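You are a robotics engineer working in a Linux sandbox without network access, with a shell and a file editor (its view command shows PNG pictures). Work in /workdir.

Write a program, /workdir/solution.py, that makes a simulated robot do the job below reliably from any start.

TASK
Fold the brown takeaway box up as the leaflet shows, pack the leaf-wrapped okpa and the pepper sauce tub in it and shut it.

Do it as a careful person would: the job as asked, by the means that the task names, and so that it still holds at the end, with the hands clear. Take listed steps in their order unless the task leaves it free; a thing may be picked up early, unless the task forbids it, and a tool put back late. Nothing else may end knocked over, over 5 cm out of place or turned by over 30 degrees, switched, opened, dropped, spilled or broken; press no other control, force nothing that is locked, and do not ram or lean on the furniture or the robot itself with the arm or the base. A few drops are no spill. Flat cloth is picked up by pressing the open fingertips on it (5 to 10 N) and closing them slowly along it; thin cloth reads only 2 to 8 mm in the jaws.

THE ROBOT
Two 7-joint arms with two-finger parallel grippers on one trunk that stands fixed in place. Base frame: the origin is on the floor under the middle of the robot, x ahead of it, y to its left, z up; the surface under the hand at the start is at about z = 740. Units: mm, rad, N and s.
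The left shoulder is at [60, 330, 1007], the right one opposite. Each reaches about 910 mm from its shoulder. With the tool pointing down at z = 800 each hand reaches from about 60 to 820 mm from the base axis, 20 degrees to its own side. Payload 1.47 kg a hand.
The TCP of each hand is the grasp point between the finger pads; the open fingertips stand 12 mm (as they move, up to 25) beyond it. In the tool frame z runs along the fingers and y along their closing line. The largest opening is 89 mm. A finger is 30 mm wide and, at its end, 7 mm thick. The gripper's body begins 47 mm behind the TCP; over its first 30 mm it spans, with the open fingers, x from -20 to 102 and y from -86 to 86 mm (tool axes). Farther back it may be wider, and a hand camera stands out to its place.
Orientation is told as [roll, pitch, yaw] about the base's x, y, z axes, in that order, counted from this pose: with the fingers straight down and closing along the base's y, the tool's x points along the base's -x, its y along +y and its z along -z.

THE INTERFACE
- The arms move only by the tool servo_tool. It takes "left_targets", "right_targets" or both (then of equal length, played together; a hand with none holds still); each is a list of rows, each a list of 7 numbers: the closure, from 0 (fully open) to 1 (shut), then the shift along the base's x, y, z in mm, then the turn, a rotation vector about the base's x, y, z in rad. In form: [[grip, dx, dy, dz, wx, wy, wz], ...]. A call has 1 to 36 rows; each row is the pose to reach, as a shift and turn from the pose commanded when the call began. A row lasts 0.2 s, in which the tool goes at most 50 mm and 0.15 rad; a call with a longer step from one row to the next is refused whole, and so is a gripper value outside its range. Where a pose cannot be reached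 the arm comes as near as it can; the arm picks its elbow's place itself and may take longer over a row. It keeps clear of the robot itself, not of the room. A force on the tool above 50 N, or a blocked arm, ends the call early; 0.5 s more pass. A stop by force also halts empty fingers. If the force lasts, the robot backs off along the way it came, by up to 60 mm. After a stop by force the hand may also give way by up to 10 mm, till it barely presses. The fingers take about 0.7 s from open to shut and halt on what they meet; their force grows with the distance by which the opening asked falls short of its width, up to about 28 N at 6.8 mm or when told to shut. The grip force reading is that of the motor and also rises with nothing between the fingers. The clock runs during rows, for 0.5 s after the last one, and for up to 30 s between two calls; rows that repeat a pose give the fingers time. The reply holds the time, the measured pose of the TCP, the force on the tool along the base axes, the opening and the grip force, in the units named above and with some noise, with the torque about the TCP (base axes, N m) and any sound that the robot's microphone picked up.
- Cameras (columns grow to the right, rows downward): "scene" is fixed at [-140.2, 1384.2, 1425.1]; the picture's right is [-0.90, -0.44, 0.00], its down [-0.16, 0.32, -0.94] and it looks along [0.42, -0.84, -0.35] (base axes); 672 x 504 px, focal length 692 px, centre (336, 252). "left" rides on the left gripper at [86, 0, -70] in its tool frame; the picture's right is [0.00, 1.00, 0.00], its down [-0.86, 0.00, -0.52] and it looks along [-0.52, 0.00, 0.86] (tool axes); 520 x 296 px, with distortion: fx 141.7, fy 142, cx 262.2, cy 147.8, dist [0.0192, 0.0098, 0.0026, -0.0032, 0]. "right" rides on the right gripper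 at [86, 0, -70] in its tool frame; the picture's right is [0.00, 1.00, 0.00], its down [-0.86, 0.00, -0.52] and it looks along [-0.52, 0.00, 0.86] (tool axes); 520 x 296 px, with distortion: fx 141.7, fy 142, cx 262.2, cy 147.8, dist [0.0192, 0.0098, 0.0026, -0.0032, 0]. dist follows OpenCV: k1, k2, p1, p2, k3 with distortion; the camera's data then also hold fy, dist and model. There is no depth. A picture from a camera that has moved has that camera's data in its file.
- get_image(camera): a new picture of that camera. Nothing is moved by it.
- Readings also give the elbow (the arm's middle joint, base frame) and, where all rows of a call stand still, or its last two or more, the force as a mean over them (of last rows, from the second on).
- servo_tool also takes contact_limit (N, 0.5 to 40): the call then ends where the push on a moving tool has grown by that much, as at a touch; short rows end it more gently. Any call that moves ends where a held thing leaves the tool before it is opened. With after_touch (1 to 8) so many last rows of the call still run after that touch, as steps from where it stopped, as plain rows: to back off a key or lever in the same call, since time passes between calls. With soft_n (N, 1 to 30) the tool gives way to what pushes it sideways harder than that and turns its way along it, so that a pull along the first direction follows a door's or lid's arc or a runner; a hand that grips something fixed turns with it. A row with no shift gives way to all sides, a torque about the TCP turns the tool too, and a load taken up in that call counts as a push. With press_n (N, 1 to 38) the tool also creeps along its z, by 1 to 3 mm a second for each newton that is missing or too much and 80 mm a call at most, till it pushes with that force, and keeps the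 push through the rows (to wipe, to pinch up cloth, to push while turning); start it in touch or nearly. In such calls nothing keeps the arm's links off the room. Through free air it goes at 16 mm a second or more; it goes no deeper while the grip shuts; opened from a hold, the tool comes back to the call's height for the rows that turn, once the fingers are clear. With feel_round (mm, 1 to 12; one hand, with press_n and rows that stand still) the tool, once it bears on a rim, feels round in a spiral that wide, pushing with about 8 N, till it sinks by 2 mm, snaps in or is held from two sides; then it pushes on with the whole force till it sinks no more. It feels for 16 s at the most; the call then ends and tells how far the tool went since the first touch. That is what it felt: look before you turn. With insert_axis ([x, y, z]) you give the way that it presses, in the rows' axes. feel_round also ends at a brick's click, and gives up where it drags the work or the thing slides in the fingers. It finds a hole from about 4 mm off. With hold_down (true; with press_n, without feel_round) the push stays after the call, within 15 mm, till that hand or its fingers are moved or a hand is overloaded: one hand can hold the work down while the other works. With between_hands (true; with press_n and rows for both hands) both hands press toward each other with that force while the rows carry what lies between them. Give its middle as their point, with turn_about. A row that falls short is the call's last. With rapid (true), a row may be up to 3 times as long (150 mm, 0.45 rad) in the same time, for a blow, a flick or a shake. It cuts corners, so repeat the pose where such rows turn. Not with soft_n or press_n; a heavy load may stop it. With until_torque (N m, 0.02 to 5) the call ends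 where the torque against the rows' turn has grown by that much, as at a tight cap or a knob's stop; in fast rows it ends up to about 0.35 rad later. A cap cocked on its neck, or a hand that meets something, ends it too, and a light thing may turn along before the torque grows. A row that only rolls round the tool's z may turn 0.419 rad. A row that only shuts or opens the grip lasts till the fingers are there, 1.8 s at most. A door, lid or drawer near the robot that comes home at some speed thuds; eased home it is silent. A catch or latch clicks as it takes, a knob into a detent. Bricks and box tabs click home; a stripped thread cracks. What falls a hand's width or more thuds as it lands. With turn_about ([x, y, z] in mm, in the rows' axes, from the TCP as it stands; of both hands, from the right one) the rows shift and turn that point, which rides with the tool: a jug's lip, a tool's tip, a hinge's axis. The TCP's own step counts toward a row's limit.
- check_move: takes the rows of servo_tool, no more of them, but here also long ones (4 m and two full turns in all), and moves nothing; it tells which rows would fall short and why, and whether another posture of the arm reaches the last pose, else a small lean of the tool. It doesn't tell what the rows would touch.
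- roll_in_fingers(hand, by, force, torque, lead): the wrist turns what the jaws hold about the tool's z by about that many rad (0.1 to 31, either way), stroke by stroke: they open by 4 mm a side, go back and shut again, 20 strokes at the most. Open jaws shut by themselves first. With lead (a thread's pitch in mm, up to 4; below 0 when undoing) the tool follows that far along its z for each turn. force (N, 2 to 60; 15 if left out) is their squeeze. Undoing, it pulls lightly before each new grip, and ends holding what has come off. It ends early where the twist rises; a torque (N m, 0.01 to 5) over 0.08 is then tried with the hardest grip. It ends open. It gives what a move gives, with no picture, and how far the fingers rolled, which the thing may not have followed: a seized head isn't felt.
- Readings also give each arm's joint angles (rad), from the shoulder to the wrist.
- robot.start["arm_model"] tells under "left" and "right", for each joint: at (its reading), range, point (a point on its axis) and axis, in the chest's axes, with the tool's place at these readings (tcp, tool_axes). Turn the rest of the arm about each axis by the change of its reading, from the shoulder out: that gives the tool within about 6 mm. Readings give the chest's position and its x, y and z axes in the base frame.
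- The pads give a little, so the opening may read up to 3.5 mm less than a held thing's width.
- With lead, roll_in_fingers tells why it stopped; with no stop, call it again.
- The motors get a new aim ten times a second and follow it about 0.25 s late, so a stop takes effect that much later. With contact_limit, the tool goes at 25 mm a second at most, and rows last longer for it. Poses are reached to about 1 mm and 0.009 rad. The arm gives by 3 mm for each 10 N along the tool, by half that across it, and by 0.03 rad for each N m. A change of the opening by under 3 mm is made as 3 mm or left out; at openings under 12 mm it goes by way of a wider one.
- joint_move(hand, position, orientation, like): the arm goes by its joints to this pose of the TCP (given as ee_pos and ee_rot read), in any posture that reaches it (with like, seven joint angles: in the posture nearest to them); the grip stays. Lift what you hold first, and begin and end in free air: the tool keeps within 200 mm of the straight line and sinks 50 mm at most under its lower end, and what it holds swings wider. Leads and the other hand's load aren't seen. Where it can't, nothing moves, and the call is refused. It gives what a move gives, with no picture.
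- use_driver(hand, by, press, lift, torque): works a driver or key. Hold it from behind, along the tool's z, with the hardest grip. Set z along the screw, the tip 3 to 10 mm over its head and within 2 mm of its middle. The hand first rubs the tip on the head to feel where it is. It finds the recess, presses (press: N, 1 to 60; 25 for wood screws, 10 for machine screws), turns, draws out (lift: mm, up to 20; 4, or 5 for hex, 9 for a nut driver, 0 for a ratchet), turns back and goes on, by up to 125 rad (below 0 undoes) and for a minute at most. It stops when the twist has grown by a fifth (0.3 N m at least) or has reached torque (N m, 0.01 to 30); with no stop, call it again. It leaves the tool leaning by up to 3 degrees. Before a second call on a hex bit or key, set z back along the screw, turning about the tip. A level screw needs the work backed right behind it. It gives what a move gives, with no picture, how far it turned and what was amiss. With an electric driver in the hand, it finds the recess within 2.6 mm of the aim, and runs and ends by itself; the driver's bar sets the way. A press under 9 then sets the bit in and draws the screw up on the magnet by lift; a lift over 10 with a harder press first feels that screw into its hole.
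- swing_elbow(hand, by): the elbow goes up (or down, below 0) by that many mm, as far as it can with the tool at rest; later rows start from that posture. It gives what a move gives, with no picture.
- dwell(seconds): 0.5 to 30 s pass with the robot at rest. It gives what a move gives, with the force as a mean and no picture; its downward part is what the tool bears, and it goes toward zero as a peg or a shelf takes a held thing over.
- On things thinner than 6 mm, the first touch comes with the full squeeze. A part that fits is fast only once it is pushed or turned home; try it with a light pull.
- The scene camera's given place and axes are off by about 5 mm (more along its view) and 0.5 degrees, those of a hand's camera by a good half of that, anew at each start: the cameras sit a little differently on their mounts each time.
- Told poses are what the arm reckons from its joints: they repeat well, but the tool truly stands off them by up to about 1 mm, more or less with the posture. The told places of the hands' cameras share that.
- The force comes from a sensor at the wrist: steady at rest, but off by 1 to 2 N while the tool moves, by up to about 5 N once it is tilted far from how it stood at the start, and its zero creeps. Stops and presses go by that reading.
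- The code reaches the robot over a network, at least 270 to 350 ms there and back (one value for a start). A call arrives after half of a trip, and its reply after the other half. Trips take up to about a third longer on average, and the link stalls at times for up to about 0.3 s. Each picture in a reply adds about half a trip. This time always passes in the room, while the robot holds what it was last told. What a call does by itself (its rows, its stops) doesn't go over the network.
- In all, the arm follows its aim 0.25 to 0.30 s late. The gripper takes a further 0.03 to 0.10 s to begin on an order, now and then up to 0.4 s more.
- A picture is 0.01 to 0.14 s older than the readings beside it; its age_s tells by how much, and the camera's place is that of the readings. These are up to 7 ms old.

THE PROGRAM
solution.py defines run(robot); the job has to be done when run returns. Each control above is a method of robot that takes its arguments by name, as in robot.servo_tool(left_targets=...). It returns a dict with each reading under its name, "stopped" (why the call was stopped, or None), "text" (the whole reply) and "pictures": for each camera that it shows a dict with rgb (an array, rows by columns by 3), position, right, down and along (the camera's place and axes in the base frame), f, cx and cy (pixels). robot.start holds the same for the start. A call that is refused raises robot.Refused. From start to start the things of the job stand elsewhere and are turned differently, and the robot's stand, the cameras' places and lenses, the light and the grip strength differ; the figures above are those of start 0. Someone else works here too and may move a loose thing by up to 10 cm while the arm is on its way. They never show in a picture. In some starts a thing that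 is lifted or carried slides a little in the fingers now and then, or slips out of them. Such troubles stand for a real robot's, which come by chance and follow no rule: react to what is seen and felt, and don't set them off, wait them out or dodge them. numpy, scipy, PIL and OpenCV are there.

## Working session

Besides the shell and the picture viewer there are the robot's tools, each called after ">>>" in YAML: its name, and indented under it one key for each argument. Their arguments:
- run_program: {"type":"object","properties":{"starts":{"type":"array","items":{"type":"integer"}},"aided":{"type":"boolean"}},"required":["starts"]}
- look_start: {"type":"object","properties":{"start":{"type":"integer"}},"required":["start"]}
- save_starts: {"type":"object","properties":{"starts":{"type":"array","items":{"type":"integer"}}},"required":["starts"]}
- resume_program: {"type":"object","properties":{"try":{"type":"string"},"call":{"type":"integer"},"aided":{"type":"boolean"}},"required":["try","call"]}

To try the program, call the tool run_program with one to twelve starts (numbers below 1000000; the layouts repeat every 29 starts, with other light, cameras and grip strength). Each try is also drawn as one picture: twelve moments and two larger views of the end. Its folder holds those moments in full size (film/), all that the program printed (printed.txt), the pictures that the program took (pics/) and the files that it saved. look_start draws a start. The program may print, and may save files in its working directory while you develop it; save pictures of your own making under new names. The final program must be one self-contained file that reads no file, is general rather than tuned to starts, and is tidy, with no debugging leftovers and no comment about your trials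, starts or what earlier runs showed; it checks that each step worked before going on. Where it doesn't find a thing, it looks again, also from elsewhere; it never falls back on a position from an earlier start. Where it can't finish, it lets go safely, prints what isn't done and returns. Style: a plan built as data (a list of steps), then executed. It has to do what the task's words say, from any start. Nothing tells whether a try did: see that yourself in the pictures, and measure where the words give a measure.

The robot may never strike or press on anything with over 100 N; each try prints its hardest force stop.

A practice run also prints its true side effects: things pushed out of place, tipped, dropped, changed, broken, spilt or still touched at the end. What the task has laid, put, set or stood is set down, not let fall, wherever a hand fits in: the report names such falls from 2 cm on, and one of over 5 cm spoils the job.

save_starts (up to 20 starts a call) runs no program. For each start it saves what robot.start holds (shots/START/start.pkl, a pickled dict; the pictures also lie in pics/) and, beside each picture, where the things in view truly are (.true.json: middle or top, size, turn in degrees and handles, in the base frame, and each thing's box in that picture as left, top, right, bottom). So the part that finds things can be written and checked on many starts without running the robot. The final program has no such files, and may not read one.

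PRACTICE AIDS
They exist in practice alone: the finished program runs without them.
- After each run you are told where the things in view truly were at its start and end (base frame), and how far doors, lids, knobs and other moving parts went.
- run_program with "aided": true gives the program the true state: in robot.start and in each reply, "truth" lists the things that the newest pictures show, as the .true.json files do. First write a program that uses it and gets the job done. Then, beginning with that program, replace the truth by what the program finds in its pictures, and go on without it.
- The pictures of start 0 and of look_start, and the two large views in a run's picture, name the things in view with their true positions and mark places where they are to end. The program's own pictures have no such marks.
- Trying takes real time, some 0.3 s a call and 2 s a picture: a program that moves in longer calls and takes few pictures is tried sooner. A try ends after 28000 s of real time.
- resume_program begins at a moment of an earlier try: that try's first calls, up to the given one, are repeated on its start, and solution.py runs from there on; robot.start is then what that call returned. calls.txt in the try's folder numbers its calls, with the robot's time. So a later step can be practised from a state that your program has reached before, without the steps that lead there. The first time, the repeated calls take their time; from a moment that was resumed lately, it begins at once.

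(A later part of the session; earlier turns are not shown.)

```bash
cd /workdir; cat steps.py; echo ------; cat e_close_ok.py; echo ------; cat B; for r in 029 036 037 038 039 040 041 042 043 044; do echo "== $r"; ls runs | grep "^$r"; done
```

```text
def drop(q):
    """how far the lowest fingertip corner lies under the tip point"""
    R=axes(q); return abs(R[2,0])*15+abs(R[2,1])*(q[6]/2+2)
def force(b,h): return np.array(b.last[h+'_ft_force'])
def press(b,h,n):
    f0=force(b,h)[2]; b.go(**{h:up(b.q[h],-9)},step=4,wait=2)
    for i in range(4):
        f=force(b,h)[2]-f0
        if abs(f-n)<3: break
        k=max(1.2,f/max(b.now(h)[2]-b.q[h][2],1)); b.go(**{h:up(b.q[h],-np.clip((n-f)/k,-6,8))},step=4,wait=2)
def hold(b,h,q,n=24):
    q=up(q,drop(q)+2.8); jm(b,h,up(q,110)); b.go(**{h:[up(q,15),up(q,5)]},wait=2); press(b,h,n)
def release(b,h,d=130):
    b.go(**{h:[up(b.q[h],35),up(b.q[h],d)]},wait=2); sync(b,h)
def cs(t): return np.cos(np.radians(t)),np.sin(np.radians(t))

def dwell(b,t): b.last=b.r.dwell(seconds=t)

def seek(b,h,pose,x,axis,n,f0,tol=1.5):
    """move along pose(x) (x falling) till the force along axis is n; returns x"""
    for i in range(6):
        b.go(**{h:pose(x)},step=2,wait=2); f=(force(b,h)-f0)@axis
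        if abs(f-n)<tol: break
        x-=np.clip((n-f)/2.5,-3,3 if f>1 else 1.5)
    return x
def sync(b,h): b.q[h]=np.r_[b.now(h)[:6],b.q[h][6]]
def catch_edge(b,h,F,c,o,L,yaw,n=10,top=32):
    c=np.array(c,float); o=np.array(o,float); O=F.M@np.r_[o,0]
    P=lambda d,w,lean=5,gap=44: pad(F,*(c+o*d),w,o,lean,gap,yaw)
    jm(b,h,P(L+5,90))
    b.go(**{h:[P(L+5,25),P(L+5,5)]},wait=2); f0=force(b,h)
    w=seek(b,h,lambda w:P(L+5,w),0.5,Z,2.5,f0,1.2); rep(b,F,f' down{w:.1f}')
    rows=[P(L+5,w)]*9+[P(L*cs(t)[0]+5,w+L*cs(t)[1]) for t in np.linspace(0,top,13)[1:]]
    q0=b.q[h].copy()
    b.go(**{h:rows},wait=1,press_n=n,insert_axis=(-O).tolist()); rep(b,F,' up')
    ok=(force(b,h)-f0)@O>4
    q=b.q[h].copy(); q[:3]+=O*24; b.go(**{h:q},step=8,wait=3); sync(b,h); rep(b,F,' out')
    if not ok: log("pass 1 lost")
    return P
def lift_edge(b,h,F,c,o,L,yaw,upto=52):
    P=catch_edge(b,h,F,c,o,L,yaw)
    b.go(**{h:[P(L+8,L*.3),P(L+8,1.5),P(L+1,1.5)]},step=10,wait=1); rep(b,F,' back')
    arc=lambda t: P(L*cs(t)[0]-np.interp(t,[12,20,35,60],[3,7,7,3]),max(1.5,(L-3)*cs(t)[1]-8))
    b.go(**{h:[arc(t) for t in np.arange(16,upto+1,4)]}); rep(b,F,f' arc{upto}')
    return P
def fold_flap(b,h,F,c,o,L,yaw,over,lean2=28):
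    r=L-10
    P=lift_edge(b,h,F,c,o,L,yaw)
    A=lambda t: P(r*cs(t)[0]+1.4*cs(t)[1],1.4+r*cs(t)[1]-1.4*cs(t)[0],np.interp(t,[70,120],[5,lean2]))
    b.go(**{h:[A(t) for t in np.linspace(70,over,12)]}); dwell(b,9); rep(b,F,' over')
    b.go(**{h:[A(t) for t in np.linspace(over,over*0.5,6)]},wait=1); rep(b,F,' off')
    release(b,h)
def fold_side(b,h,over=135):
    s=side(h); F=true_frame(b.last); o=other(h)
    hq=F(0,-45,0,yaw=-180,lean=(0,-28)) if s>0 else F(0,45,0,yaw=180,lean=(0,10))
    hold(b,o,hq); rep(b,F,'hold'); F=true_frame(b.last)
    fold_flap(b,h,F,(0,s*91.5),(0,s),50.2,180*s,over)
    release(b,o); rep(b,F,'done')
def wall_grip(F,s,z,gap,sig=87,u=0): return F(u,s*(91.5+z*cs(sig)[0]),1.4+z*cs(sig)[1],yaw=180*s,lean=(0,s*(90-sig)),gap=gap)
def pinch_side(b,h,F):
    s=side(h); jm(b,h,wall_grip(F,s,130,40)); b.go(**{h:wall_grip(F,s,16,40)},wait=1); b.go(**{h:[wall_grip(F,s,16,g) for g in (30,20,10,0)]},wait=4); rep(b,F,'pinch')
def unpinch(b,h):
    q=b.q[h].copy(); q[6]=30; b.go(**{h:q},wait=3); q=q.copy(); q[:3]-=axes(q)[:,2]*120; b.go(**{h:q})
def shift(b,G):
    F=true_frame(b.last); pinch_side(b,'left',F)
    b.go(left=[wall_grip(F,1,17.5,0),wall_grip(G,1,17.5,0)],step=15,turn=4,wait=2); rep(b,G,'moved'); unpinch(b,'left')
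def fold_ear(b,h,F,k,sig=82,over=160,first=True):
    s=side(h); c,n_=cs(sig); e=np.array([0,s*c,n_]); n=np.array([0,-s*n_,c]); U=np.array([k,0,0.]); o=np.array([k*73.2,s*91.5,1.4])
    def E(a,m,z=22,r=40,back=0):
        ca,sa=cs(a); p=o+e*z+(U*ca+n*sa)*r+(U*sa-n*ca)*(1.4+back)+U*15+n*12*m
        return F(*p,yaw=180*s,lean=(0,s*(90-sig)))
    (jm(b,h,E(0,-1,80,back=12)) if first else b.go(**{h:E(0,-1,80,back=12)}))
    b.go(**{h:[E(0,-1,back=12)]}); 
    b.go(**{h:[E(a,-1) for a in range(0,91,10)]+[E(a,1) for a in np.linspace(90,over,8)]},step=8); dwell(b,8); rep(b,F,' ear')
    b.go(**{h:[E(a,1) for a in np.linspace(over,100,4)]+[E(100,1,80)]}); rep(b,F,' off')
def fold_ears(b,h):
    o=other(h); F=true_frame(b.last); pinch_side(b,o,F); F=true_frame(b.last)
    fold_ear(b,h,F,-1); fold_ear(b,h,F,1,first=False)
    release(b,h,40); unpinch(b,o); rep(b,F,'done')
def two(F,outer,inner,yaw):
    """hand closing along u with the pads' lower edges at outer=(u,w) and inner=(u,w)"""
    a,c=np.array(outer,float),np.array(inner,float); d=c-a; m=(a+c)/2
    return F(m[0],0,m[1],yaw=yaw,lean=(-np.degrees(np.arctan2(d[1],d[0])),0),gap=np.hypot(*d))
def kink_front(b,F,yaw):
    L=105.4; P,pre=catch_edge(b,'right',F,(-76.6,0),(-1,0),L,yaw,11)
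    b.go(right=[P(L-13,14)]+[P(50+54*cs(t)[0]-13,50*cs(t)[1]) for t in range(25,66,5)],step=3); rep(b,F,'kink')
    b.go(right=[P(L-10,45),P(L+10,45),P(L+10,70)]); rep(b,F,'off')
def roll_front(b,F,yaw):
    h='right'
    def I(u,w,lean=0,gap=50):
        c,s=cs(lean); q=F(u-gap/2*c,0,w-gap/2*s,yaw=yaw,lean=(-lean,0),gap=gap); return q
    def B(d,w,lean=25,gap=0): return I(-76.6-d-7*cs(lean)[0],w-7*cs(lean)[1],lean,gap)
    b.go(right=[B(125,70),B(125,9)],wait=2)
    b.go(right=[B(96,9),B(91,22),B(82,38)],step=5); rep(b,F,' a30')
    b.go(right=[B(65,58),B(44,73)],step=6); rep(b,F,' a60')
    b.go(right=[B(21,80,20),B(0,83,15,20)],step=6); rep(b,F,' a90')
    b.go(right=[B(-14,82,15,40),B(-27,77,15,47)],step=5); rep(b,F,' roll1')
    b.go(right=[B(-38,66,18,47)],step=4); rep(b,F,' roll2')
    for be,lam in ((0,20),(15,14),(30,8),(45,5),(60,3),(75,1)):
        c,s=cs(be); p=(-69.8+34*c+1.4*s+1,51.4-34*s+1.4*c); g=(p[0]+79)/cs(lam)[0]
        b.go(right=I(*p,lam,g),step=4,wait=2); rep(b,F,f' be{be} gap{b.last["right_finger_gap"]}')
    b.go(right=F(-72.5,0,22,yaw=yaw,gap=13),step=4,wait=4); rep(b,F,f' loose gap{b.last["right_finger_gap"]}')
def hold2(b,h,q,n=24):
    q=up(q,drop(q)+2.8); jm(b,h,up(q,110)); b.go(**{h:[up(q,15),up(q,2)]},wait=2)
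    b.go(**{h:b.q[h]},wait=10,press_n=n,hold_down=True,insert_axis=[0,0,-1])
def pinch_front(b,h,F,v=0,lean=0,yaw=-90):
    Q=lambda w,g: F(-73.2,v,w,yaw=yaw,lean=(0,lean),gap=g)
    jm(b,h,Q(130,40)); b.go(**{h:Q(22,40)},wait=1); b.go(**{h:[Q(22,g) for g in (30,20,10,0)]},wait=4)
def chain(bw,l,s,off=0):
    """point at s along the lid, off towards its inner face"""
    a,c=np.array(cs(bw)),np.array(cs(bw+l)); return np.array([76.6,1.5])+49.9*a+s*c+off*np.array([-c[1],c[0]])
def crease_back(b,F,sig=0):
    def W(bw,gap,off=15):
        u,w=chain(bw,0,88,0); p=np.array([u,87,w]); n=np.array([-cs(bw)[1],0,cs(bw)[0]]); d=n*cs(sig)[0]+Y*cs(sig)[1]
        q=F(*(p+d*off),yaw=180,lean=(30-bw,sig),gap=gap); return q
    jm(b,'left',W(0,30,100)); b.go(left=W(0,30),wait=1); b.go(left=W(0,0),wait=4); rep(b,F,'wing')
    b.go(left=[W(t,0) for t in np.linspace(0,65,14)],step=10,turn=4,wait=1); rep(b,F,f'bw')
    dwell(b,8); b.go(left=[W(t,0) for t in (60,50,40)],step=10,turn=4,wait=1); b.go(left=W(38,30),wait=3); b.go(left=[W(38,30,100),up(W(38,30,100),60)]); rep(b,F,'off')
def lid_push(F,bw,l,lean,gap=0,s=72,off=-2,yaw=90):
    """front fingertip's pad edge on the lid's outer face"""
    u,w=chain(bw,l,s,off); c,n=cs(lean); return F(u+gap/2*c,0,w-gap/2*n,yaw=yaw,lean=(lean,0),gap=gap)
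def lid_vee(F,l,s=72,off=-2,back=(78.5,40),yaw=90):
    a=chain(90,l,s,off); d=np.array(back)-a; m=a+d/2
    return F(m[0],0,m[1],yaw=yaw,lean=(-np.degrees(np.arctan2(d[1],d[0])),0),gap=np.hypot(*d))
def flap_pt(l,phi,r,off=1.5):
    d=np.array(cs(90+l+phi)); return chain(90,l,143.2)+r*d+off*np.array([d[1],-d[0]])
def vee_front(b,F):
    def V(u,w,lean,gap):
        c,s=cs(lean); return F(u-gap/2*c,0,w-gap/2*s,yaw=-90,lean=(-lean,0),gap=gap)
    b.go(right=[V(-71,100,35,14),V(-71,55,35,14)],wait=3); b.go(right=V(-70,47,35,14),step=3,wait=2); return V
def chain(bw,l,s,off=0):
    """point at s along the lid, off towards its inner face"""
    a,c=np.array(cs(bw)),np.array(cs(bw+l)); return np.array([76.6,1.5])+49.9*a+s*c+off*np.array([-c[1],c[0]])
def crease_back(b,F,sig=0):
    def W(bw,gap,off=15):
        u,w=chain(bw,0,88,0); p=np.array([u,87,w]); n=np.array([-cs(bw)[1],0,cs(bw)[0]]); d=n*cs(sig)[0]+Y*cs(sig)[1]
        q=F(*(p+d*off),yaw=180,lean=(30-bw,sig),gap=gap); return q
    jm(b,'left',W(0,30,100)); b.go(left=W(0,30),wait=1); b.go(left=W(0,0),wait=4); rep(b,F,'wing')
    b.go(left=[W(t,0) for t in np.linspace(0,65,14)],step=10,turn=4,wait=1); rep(b,F,f'bw')
    dwell(b,3); b.go(left=[W(t,0) for t in (60,50,40)],step=10,turn=4,wait=1); b.go(left=W(38,30),wait=3); b.go(left=[W(38,30,100),up(W(38,30,100),60)]); rep(b,F,'off')
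def lid_push(F,bw,l,lean,gap=0,s=72,off=-2,yaw=90):
    """front fingertip's pad edge on the lid's outer face"""
    u,w=chain(bw,l,s,off); c,n=cs(lean); return F(u+gap/2*c,0,w-gap/2*n,yaw=yaw,lean=(lean,0),gap=gap)
def lid_vee(F,l,s=72,off=-2,back=(78.5,40),yaw=90):
    a=chain(90,l,s,off); d=np.array(back)-a; m=a+d/2
    return F(m[0],0,m[1],yaw=yaw,lean=(-np.degrees(np.arctan2(d[1],d[0])),0),gap=np.hypot(*d))
def flap_pt(l,phi,r,off=1.5):
    d=np.array(cs(90+l+phi)); return chain(90,l,143.2)+r*d+off*np.array([d[1],-d[0]])
------
def item(b,name):
    b.last={**b.last,'truth':b.r.get_image(camera='right')['truth']}; t=truth(b.last)[name]; return t
def lg(b,t):
    r=b.last; log(t,r['right_finger_gap'],r['right_finger_force'],r['right_ft_force'],r['right_ee_pos'][2])
def run(robot):
    b=start(robot); F=Frame((455,107),86)
    b.go(right=F(-130,0,140,yaw=-360,lean=(-25,0),gap=50))
    R=lambda u,w,lean=25: F(u-15*cs(lean)[0],0,w-15*cs(lean)[1],yaw=-360,lean=(-lean,0),gap=50)
    b.go(right=[R(-90,80),R(-90,42),R(-79,42)],step=15); rep(b,F,'stop')
    way=[lid_push(F,bw,l,lean,gap,s,-4) for bw,l,lean,s,gap in [(40,5,55,100,0),(50,8,55,85,0),(65,10,50,72,0),(80,12,45,72,0),(88,18,40,72,0),(90,30,40,72,30)]]
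    b.go(left=[F(260,0,110,yaw=90,lean=(55,0))]+way,step=10,turn=4,wait=1); rep(b,F,'up')
    b.go(left=lid_push(F,90,45,38,70,72,-4),step=10,turn=4,wait=1); rep(b,F,'45')
    b.go(left=lid_vee(F,58),step=5,turn=4,wait=2); rep(b,F,'vee58')
    b.go(right=[R(-105,50),R(-105,85)],step=15); rep(b,F,'away')
    b.go(left=lid_vee(F,66),step=5,turn=4,wait=2); rep(b,F,'vee66'); b.pic('right')
    T=lambda l,phi,r,d: R(*(flap_pt(l,phi,r)+[d,0]))
    for phi,d in ((74,-4),(85,0),(95,2),(104,4)):
        b.go(right=T(66,phi,22,d),step=3,wait=2); rep(b,F,f'phi{phi}')
    for l in (70,74,77):
        b.go(right=T(l,104,18,4),left=lid_vee(F,l+1),step=3,wait=2); rep(b,F,f'both{l}')
    b.go(right=[R(-85,80),R(-190,130)],step=10,wait=1); rep(b,F,'free')
    for l in (82,86,90,93):
        b.go(left=lid_vee(F,l),step=3,wait=2); rep(b,F,f'vee{l}')
    dwell(b,9); rep(b,F,'dwell'); q=b.q['left'].copy()
    for d in (6,15,60):
        b.go(left=q+np.r_[-axes(q)[:,2]*d,0,0,0,0],step=5,wait=3); rep(b,F,f'up{d}')
    dwell(b,15); b.pic('left'); rep(b,F,'dwell')
------
#!/bin/bash
cd /workdir; cat lib0.py kin.py steps.py e.py > solution.py; python3 -m py_compile solution.py
== 029
029_start20
== 036
036_start20
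== 037
037_start20
== 038
038_start20
== 039
039_start20
== 040
040_start20
== 041
041_start20
== 042
042_start20
== 043
043_start20
== 044
044_start20
```

```bash
cd /workdir; for r in 029 034 035 036 041 042 043 044; do echo "== $r"; f=runs/${r}_start20/solution.py; n=$(grep -n "^ARMS=" $f | cut -d: -f1); awk '/^def run\(robot\)/{p=1} p' $f | cut -c1-260; done
```

```text
== 029
def run(robot):
    b=start(robot); F=true_frame(b.last)
    jm(b,'left',F(0,200,200,yaw=180))
    fold_side(b,'left',154)
    b.go(right=F(0,-220,150,yaw=-180,lean=(0,-10)))
    shift(b,Frame((420,230),10)); F=true_frame(b.last)
    fold_side(b,'right',154)
    b.go(right=F(0,-170,150,yaw=-180,lean=(0,-10)))
    fold_ears(b,'right')
    fold_ears(b,'left')
    F=true_frame(b.last)
    b.go(right=F(0,-160,140,yaw=-180,lean=(0,-10)))
    shift(b,Frame((490,210),10)); F=true_frame(b.last)
    jm(b,'right',F(-190,-60,130,yaw=-270,gap=44))
    hold(b,'left',F(35,0,0,yaw=270,lean=(20,0)),28); F=true_frame(b.last); rep(b,F,'hold')
    kink_front(b,F); F=true_frame(b.last)
    roll_front(b,F); release(b,'left'); rep(b,F,'done'); b.pic('scene','left','right')
== 034
def run(robot):
    b=start(robot); F=true_frame(b.last); h='right'; rep(b,F,'start')
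    jm(b,'right',F(-190,-60,130,yaw=-90,gap=44))
    hold2(b,'left',F(35,0,0,yaw=90,lean=(22,0)),28); F=true_frame(b.last); rep(b,F,'hold')
    kink_front(b,F,-90); F=true_frame(b.last)
    roll_front(b,F,-90); release(b,'left'); b.go(left=F(60,200,200,yaw=120)); F=true_frame(b.last)
    Q=lambda w,l,g=13: F(-72.5,20*l/45,w,yaw=-90,lean=(0,-l),gap=g)
    b.go(right=[Q(25,20),Q(28,45)],turn=4,wait=2); rep(b,F,'lean')
    for w in (24,21,18,15,12,9,6):
        b.go(right=Q(w,45),step=2,wait=2); rep(b,F,f'w{w}')
        if force(b,h)[2]>24: break
    b.go(right=Q(w,45,0),step=2,wait=4); rep(b,F,f'shut gap{b.last["right_finger_gap"]}'); b.pic('right')
    b.go(right=Q(30,45,20),step=2,wait=4); rep(b,F,f'open gap{b.last["right_finger_gap"]}')
== 035
def run(robot):
    b=start(robot); F=true_frame(b.last); h='right'; rep(b,F,'start')
    Q=lambda w,g: F(-78.6+g/2,20,w,yaw=-90,lean=(0,-45),gap=g)
    for g in (28,11):
        b.go(right=Q(26,g),step=2,wait=4); rep(b,F,f'gap{b.last["right_finger_gap"]}')
        for w in (18,12,6,0,-5,-10,-15):
            b.go(right=Q(w,g),step=2,wait=2); rep(b,F,f' w{w} gap{b.last["right_finger_gap"]}')
            if force(b,h)[2]>33: break
        dwell(b,6); rep(b,F,' dwell')
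    b.go(right=Q(w,0),step=2,wait=4); rep(b,F,f'shut gap{b.last["right_finger_gap"]}')
== 036
def run(robot):
    b=start(robot); F=true_frame(b.last); h='right'; rep(b,F,'start')
    Q=lambda w,g: F(-78.6+g/2,5,w,yaw=-90,lean=(0,-53),gap=g)
    g=11
    b.go(right=Q(35,g),step=2,turn=3,wait=4); rep(b,F,f'gap{b.last["right_finger_gap"]}')
    for w in (26,18,12,6,0,-4,-8):
        b.go(right=Q(w,g),step=2,wait=2); rep(b,F,f' w{w} gap{b.last["right_finger_gap"]}')
        if force(b,h)[2]>36: break
    dwell(b,6); rep(b,F,' dwell')
    b.go(right=Q(w,0),step=2,wait=4); rep(b,F,f'shut gap{b.last["right_finger_gap"]}')
    b.go(right=Q(w,15),step=2,wait=4); rep(b,F,f'open gap{b.last["right_finger_gap"]}')
    b.go(right=Q(35,15),step=4,wait=4); rep(b,F,f'up gap{b.last["right_finger_gap"]}')
== 041
def run(robot):
    b=start(robot); F=true_frame(b.last); rep(b,F,'start')
    fold_flap(b,'left',F,(205,-87),(0,-1),43,180,120); release(b,'right',130); F=true_frame(b.last); rep(b,F,'rwing')
    b.go(left=F(260,150,170,yaw=180))
    hold2(b,'right',F(200,-45,0,yaw=-90,lean=(-30,-5)),30); F=true_frame(b.last); rep(b,F,'hold')
    fold_flap(b,'left',F,(205,87),(0,1),43,180,120); release(b,'right',130); F=true_frame(b.last); rep(b,F,'lwing')
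    b.go(left=F(260,150,170,yaw=180))
    pinch_front(b,'right',F); F=true_frame(b.last); rep(b,F,'pinch'); crease_back(b,F,20)
== 042
def run(robot):
    b=start(robot); F=true_frame(b.last); rep(b,F,'start')
    q=b.q['right'].copy(); q[6]=30; b.go(right=q,wait=3); b.go(right=up(q,70)); F=true_frame(b.last)
    def V(u,w,lean,gap):
        c,s=cs(lean); return F(u-gap/2*c,0,w-gap/2*s,yaw=-90,lean=(-lean,0),gap=gap)
    b.go(right=[V(-71,90,35,14),V(-71,55,35,14)],wait=3); b.go(right=V(-70,47,35,14),step=3,wait=2); F=true_frame(b.last); rep(b,F,'hold')
    jm(b,'left',F(330,0,200,yaw=90,lean=(50,0))); b.go(left=[F(310,0,70,yaw=90,lean=(65,0)),F(270,0,35,yaw=90,lean=(68,0)),lid_push(F,22,0,68,0,115,-6)],step=15); rep(b,F,'under')
    for bw,l,lean,s,gap in [(35,3,62,100,0),(50,5,55,85,0),(65,6,50,72,0),(80,8,45,72,0),(88,15,40,72,0),(90,30,40,72,30),(90,45,38,72,70)]:
        b.go(left=lid_push(F,bw,l,lean,gap,s,-4),step=10,turn=4,wait=1); rep(b,F,f'{bw},{l}')
    for l in (58,66):
        b.go(left=lid_vee(F,l),step=5,turn=4,wait=2); rep(b,F,f'vee{l}')
    b.pic('right')
    R=lambda p,d=0: F(p[0]+d,0,p[1],yaw=-90,lean=(-55,0))
    b.go(right=[V(-80,62,45,14),R((-105,75)),R(flap_pt(66,74,22),-12)],step=8,wait=2); rep(b,F,'ready')
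    for phi,d in ((85,0),(95,2),(104,5),(106,9)):
        b.go(right=R(flap_pt(66,phi,22),d-2),step=3,wait=2); rep(b,F,f'phi{phi}')
    for l in (70,74,77):
        b.go(right=R(flap_pt(l,104,20),6),left=lid_vee(F,l+1),step=3,wait=2); rep(b,F,f'both{l}')
    b.go(right=[R((-85,72)),R((-190,130))],step=10,wait=1); rep(b,F,'free')
    for l in (82,86,90,93):
        b.go(left=lid_vee(F,l),step=3,wait=2); rep(b,F,f'vee{l}')
    dwell(b,9); rep(b,F,'dwell'); q=b.q['left'].copy()
    for d in (6,15,60):
        b.go(left=up(q,d),step=5,wait=3); rep(b,F,f'up{d}')
    dwell(b,15); b.pic('left'); rep(b,F,'dwell')
== 043
def run(robot):
    b=start(robot); F=true_frame(b.last); rep(b,F,'start')
    fold_flap(b,'left',F,(205,-87),(0,-1),43,180,162); release(b,'right',130); F=true_frame(b.last); rep(b,F,'rwing')
    b.go(left=F(260,150,170,yaw=180))
    hold2(b,'right',F(200,-45,0,yaw=-90,lean=(-30,-5)),30); F=true_frame(b.last); rep(b,F,'hold')
    fold_flap(b,'left',F,(205,87),(0,1),43,180,162); release(b,'right',130); F=true_frame(b.last); rep(b,F,'lwing')
    b.go(left=F(260,150,170,yaw=180))
    vee_front(b,F); F=true_frame(b.last); rep(b,F,'vee'); crease_back(b,F,0)
    F=true_frame(b.last)
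    jm(b,'left',F(330,0,200,yaw=90,lean=(50,0))); b.go(left=[F(310,0,70,yaw=90,lean=(65,0)),F(270,0,35,yaw=90,lean=(68,0)),lid_push(F,22,0,68,0,115,-6)],step=15); rep(b,F,'under')
    way=[lid_push(F,bw,l,lean,gap,s,-4) for bw,l,lean,s,gap in [(35,3,62,100,0),(50,5,55,85,0),(65,6,50,72,0),(80,8,45,72,0),(88,15,40,72,0),(90,25,40,72,0)]]
    b.go(left=way,step=10,turn=4,wait=1); dwell(b,9); rep(b,F,'up')
    b.go(left=way[-2:0:-1]+[F(260,0,110,yaw=90,lean=(55,0)),F(330,0,200,yaw=90,lean=(50,0))],step=15); rep(b,F,'off')
    b.go(right=[up(b.q['right'],30),F(-100,0,170,yaw=-90,gap=80)]); rep(b,F,'free')
    G=Frame((367,-87),-25); b.go(right=G(0,0,150,yaw=0,gap=80),wait=2); t=item(b,'leaf-wrapped okpa'); log(t)
    b.go(right=G(0,0,14,yaw=0,gap=80),wait=2)
    for g in (62,59,56,53,50,47,44):
        r=b.go(right=G(0,0,14,yaw=0,gap=g),wait=4); log(g,r['right_finger_gap'],r['right_finger_force'],r['right_ft_force'])
        if r['right_finger_gap']-g>1.2: break
    b.pic('right')
== 044
def run(robot):
    b=start(robot); F=Frame((455,107),86)
    G=Frame((367,-87),-25); b.go(right=G(0,0,14,yaw=0,gap=56),wait=3); b.go(right=G(0,0,14,yaw=0,gap=48.5),wait=4); lg(b,'grip')
    b.go(right=G(0,0,120,yaw=0,gap=48.5),wait=3); lg(b,'lift')
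    b.go(right=[F(30,8,120,yaw=-90,gap=48.5),F(30,8,14,yaw=-90,gap=48.5)],wait=3); lg(b,'over')
    b.go(right=F(30,8,4,yaw=-90,gap=48.5),step=3,contact_limit=2); lg(b,'down'); q=b.q['right'].copy(); q[6]=60
    b.go(right=q,wait=3); b.go(right=up(q,120)); 
    G=Frame((326,-164),-94); b.go(right=[G(0,0,130,gap=80),G(0,0,14,gap=80)],wait=2)
    for g in (59,56,53,50,47,44):
        r=b.go(right=G(0,0,14,yaw=0,gap=g),wait=4); lg(b,g)
        if r['right_finger_gap']-g>1.2: break
    b.go(right=G(0,0,120,gap=g),wait=3); lg(b,'lift')
    b.go(right=[F(-27,-20,120,yaw=-180,gap=g),F(-27,-20,14,yaw=-180,gap=g)],wait=3); lg(b,'over')
    b.go(right=F(-27,-20,4,yaw=-180,gap=g),step=3,contact_limit=2); lg(b,'down'); q=b.q['right'].copy(); q[6]=62
    b.go(right=q,wait=3); b.go(right=[up(q,120),F(-110,0,130,yaw=-180,lean=(-25,0),gap=50)]); F=true_frame(b.last); rep(b,F,'packed')
    R=lambda u,w,lean=25: F(u-15*cs(lean)[0],0,w-15*cs(lean)[1],yaw=-180,lean=(-lean,0),gap=50)
    b.go(right=[R(-90,80),R(-90,42),R(-79,42)],step=15); rep(b,F,'stop')
    way=[lid_push(F,bw,l,lean,gap,s,-4) for bw,l,lean,s,gap in [(40,5,55,100,0),(50,8,55,85,0),(65,10,50,72,0),(80,12,45,72,0),(88,18,40,72,0),(90,30,40,72,30)]]
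    b.go(left=[F(260,0,110,yaw=90,lean=(55,0))]+way,step=10,turn=4,wait=1); rep(b,F,'up')
    b.go(left=lid_push(F,90,45,38,70,72,-4),step=10,turn=4,wait=1); rep(b,F,'45')
    b.go(left=lid_vee(F,58),step=5,turn=4,wait=2); rep(b,F,'vee58')
    b.go(right=[R(-105,50),R(-105,85)],step=15); rep(b,F,'away')
    b.go(left=lid_vee(F,66),step=5,turn=4,wait=2); rep(b,F,'vee66'); b.pic('right')
    T=lambda l,phi,r,d: R(*(flap_pt(l,phi,r)+[d,0]))
    for phi,d in ((74,-4),(85,0),(95,2),(104,4)):
        b.go(right=T(66,phi,22,d),step=3,wait=2); rep(b,F,f'phi{phi}')
    for l in (70,74,77):
        b.go(right=T(l,104,18,4),left=lid_vee(F,l+1),step=3,wait=2); rep(b,F,f'both{l}')
    b.go(right=[R(-85,80),R(-190,130)],step=10,wait=1); rep(b,F,'free')
    for l in (82,86,90,93):
        b.go(left=lid_vee(F,l),step=3,wait=2); rep(b,F,f'vee{l}')
    dwell(b,9); rep(b,F,'dwell'); q=b.q['left'].copy()
    for d in (6,15,60):
        b.go(left=q+np.r_[-axes(q)[:,2]*d,0,0,0,0],step=5,wait=3); rep(b,F,f'up{d}')
    dwell(b,15); b.pic('left'); rep(b,F,'dwell')
```

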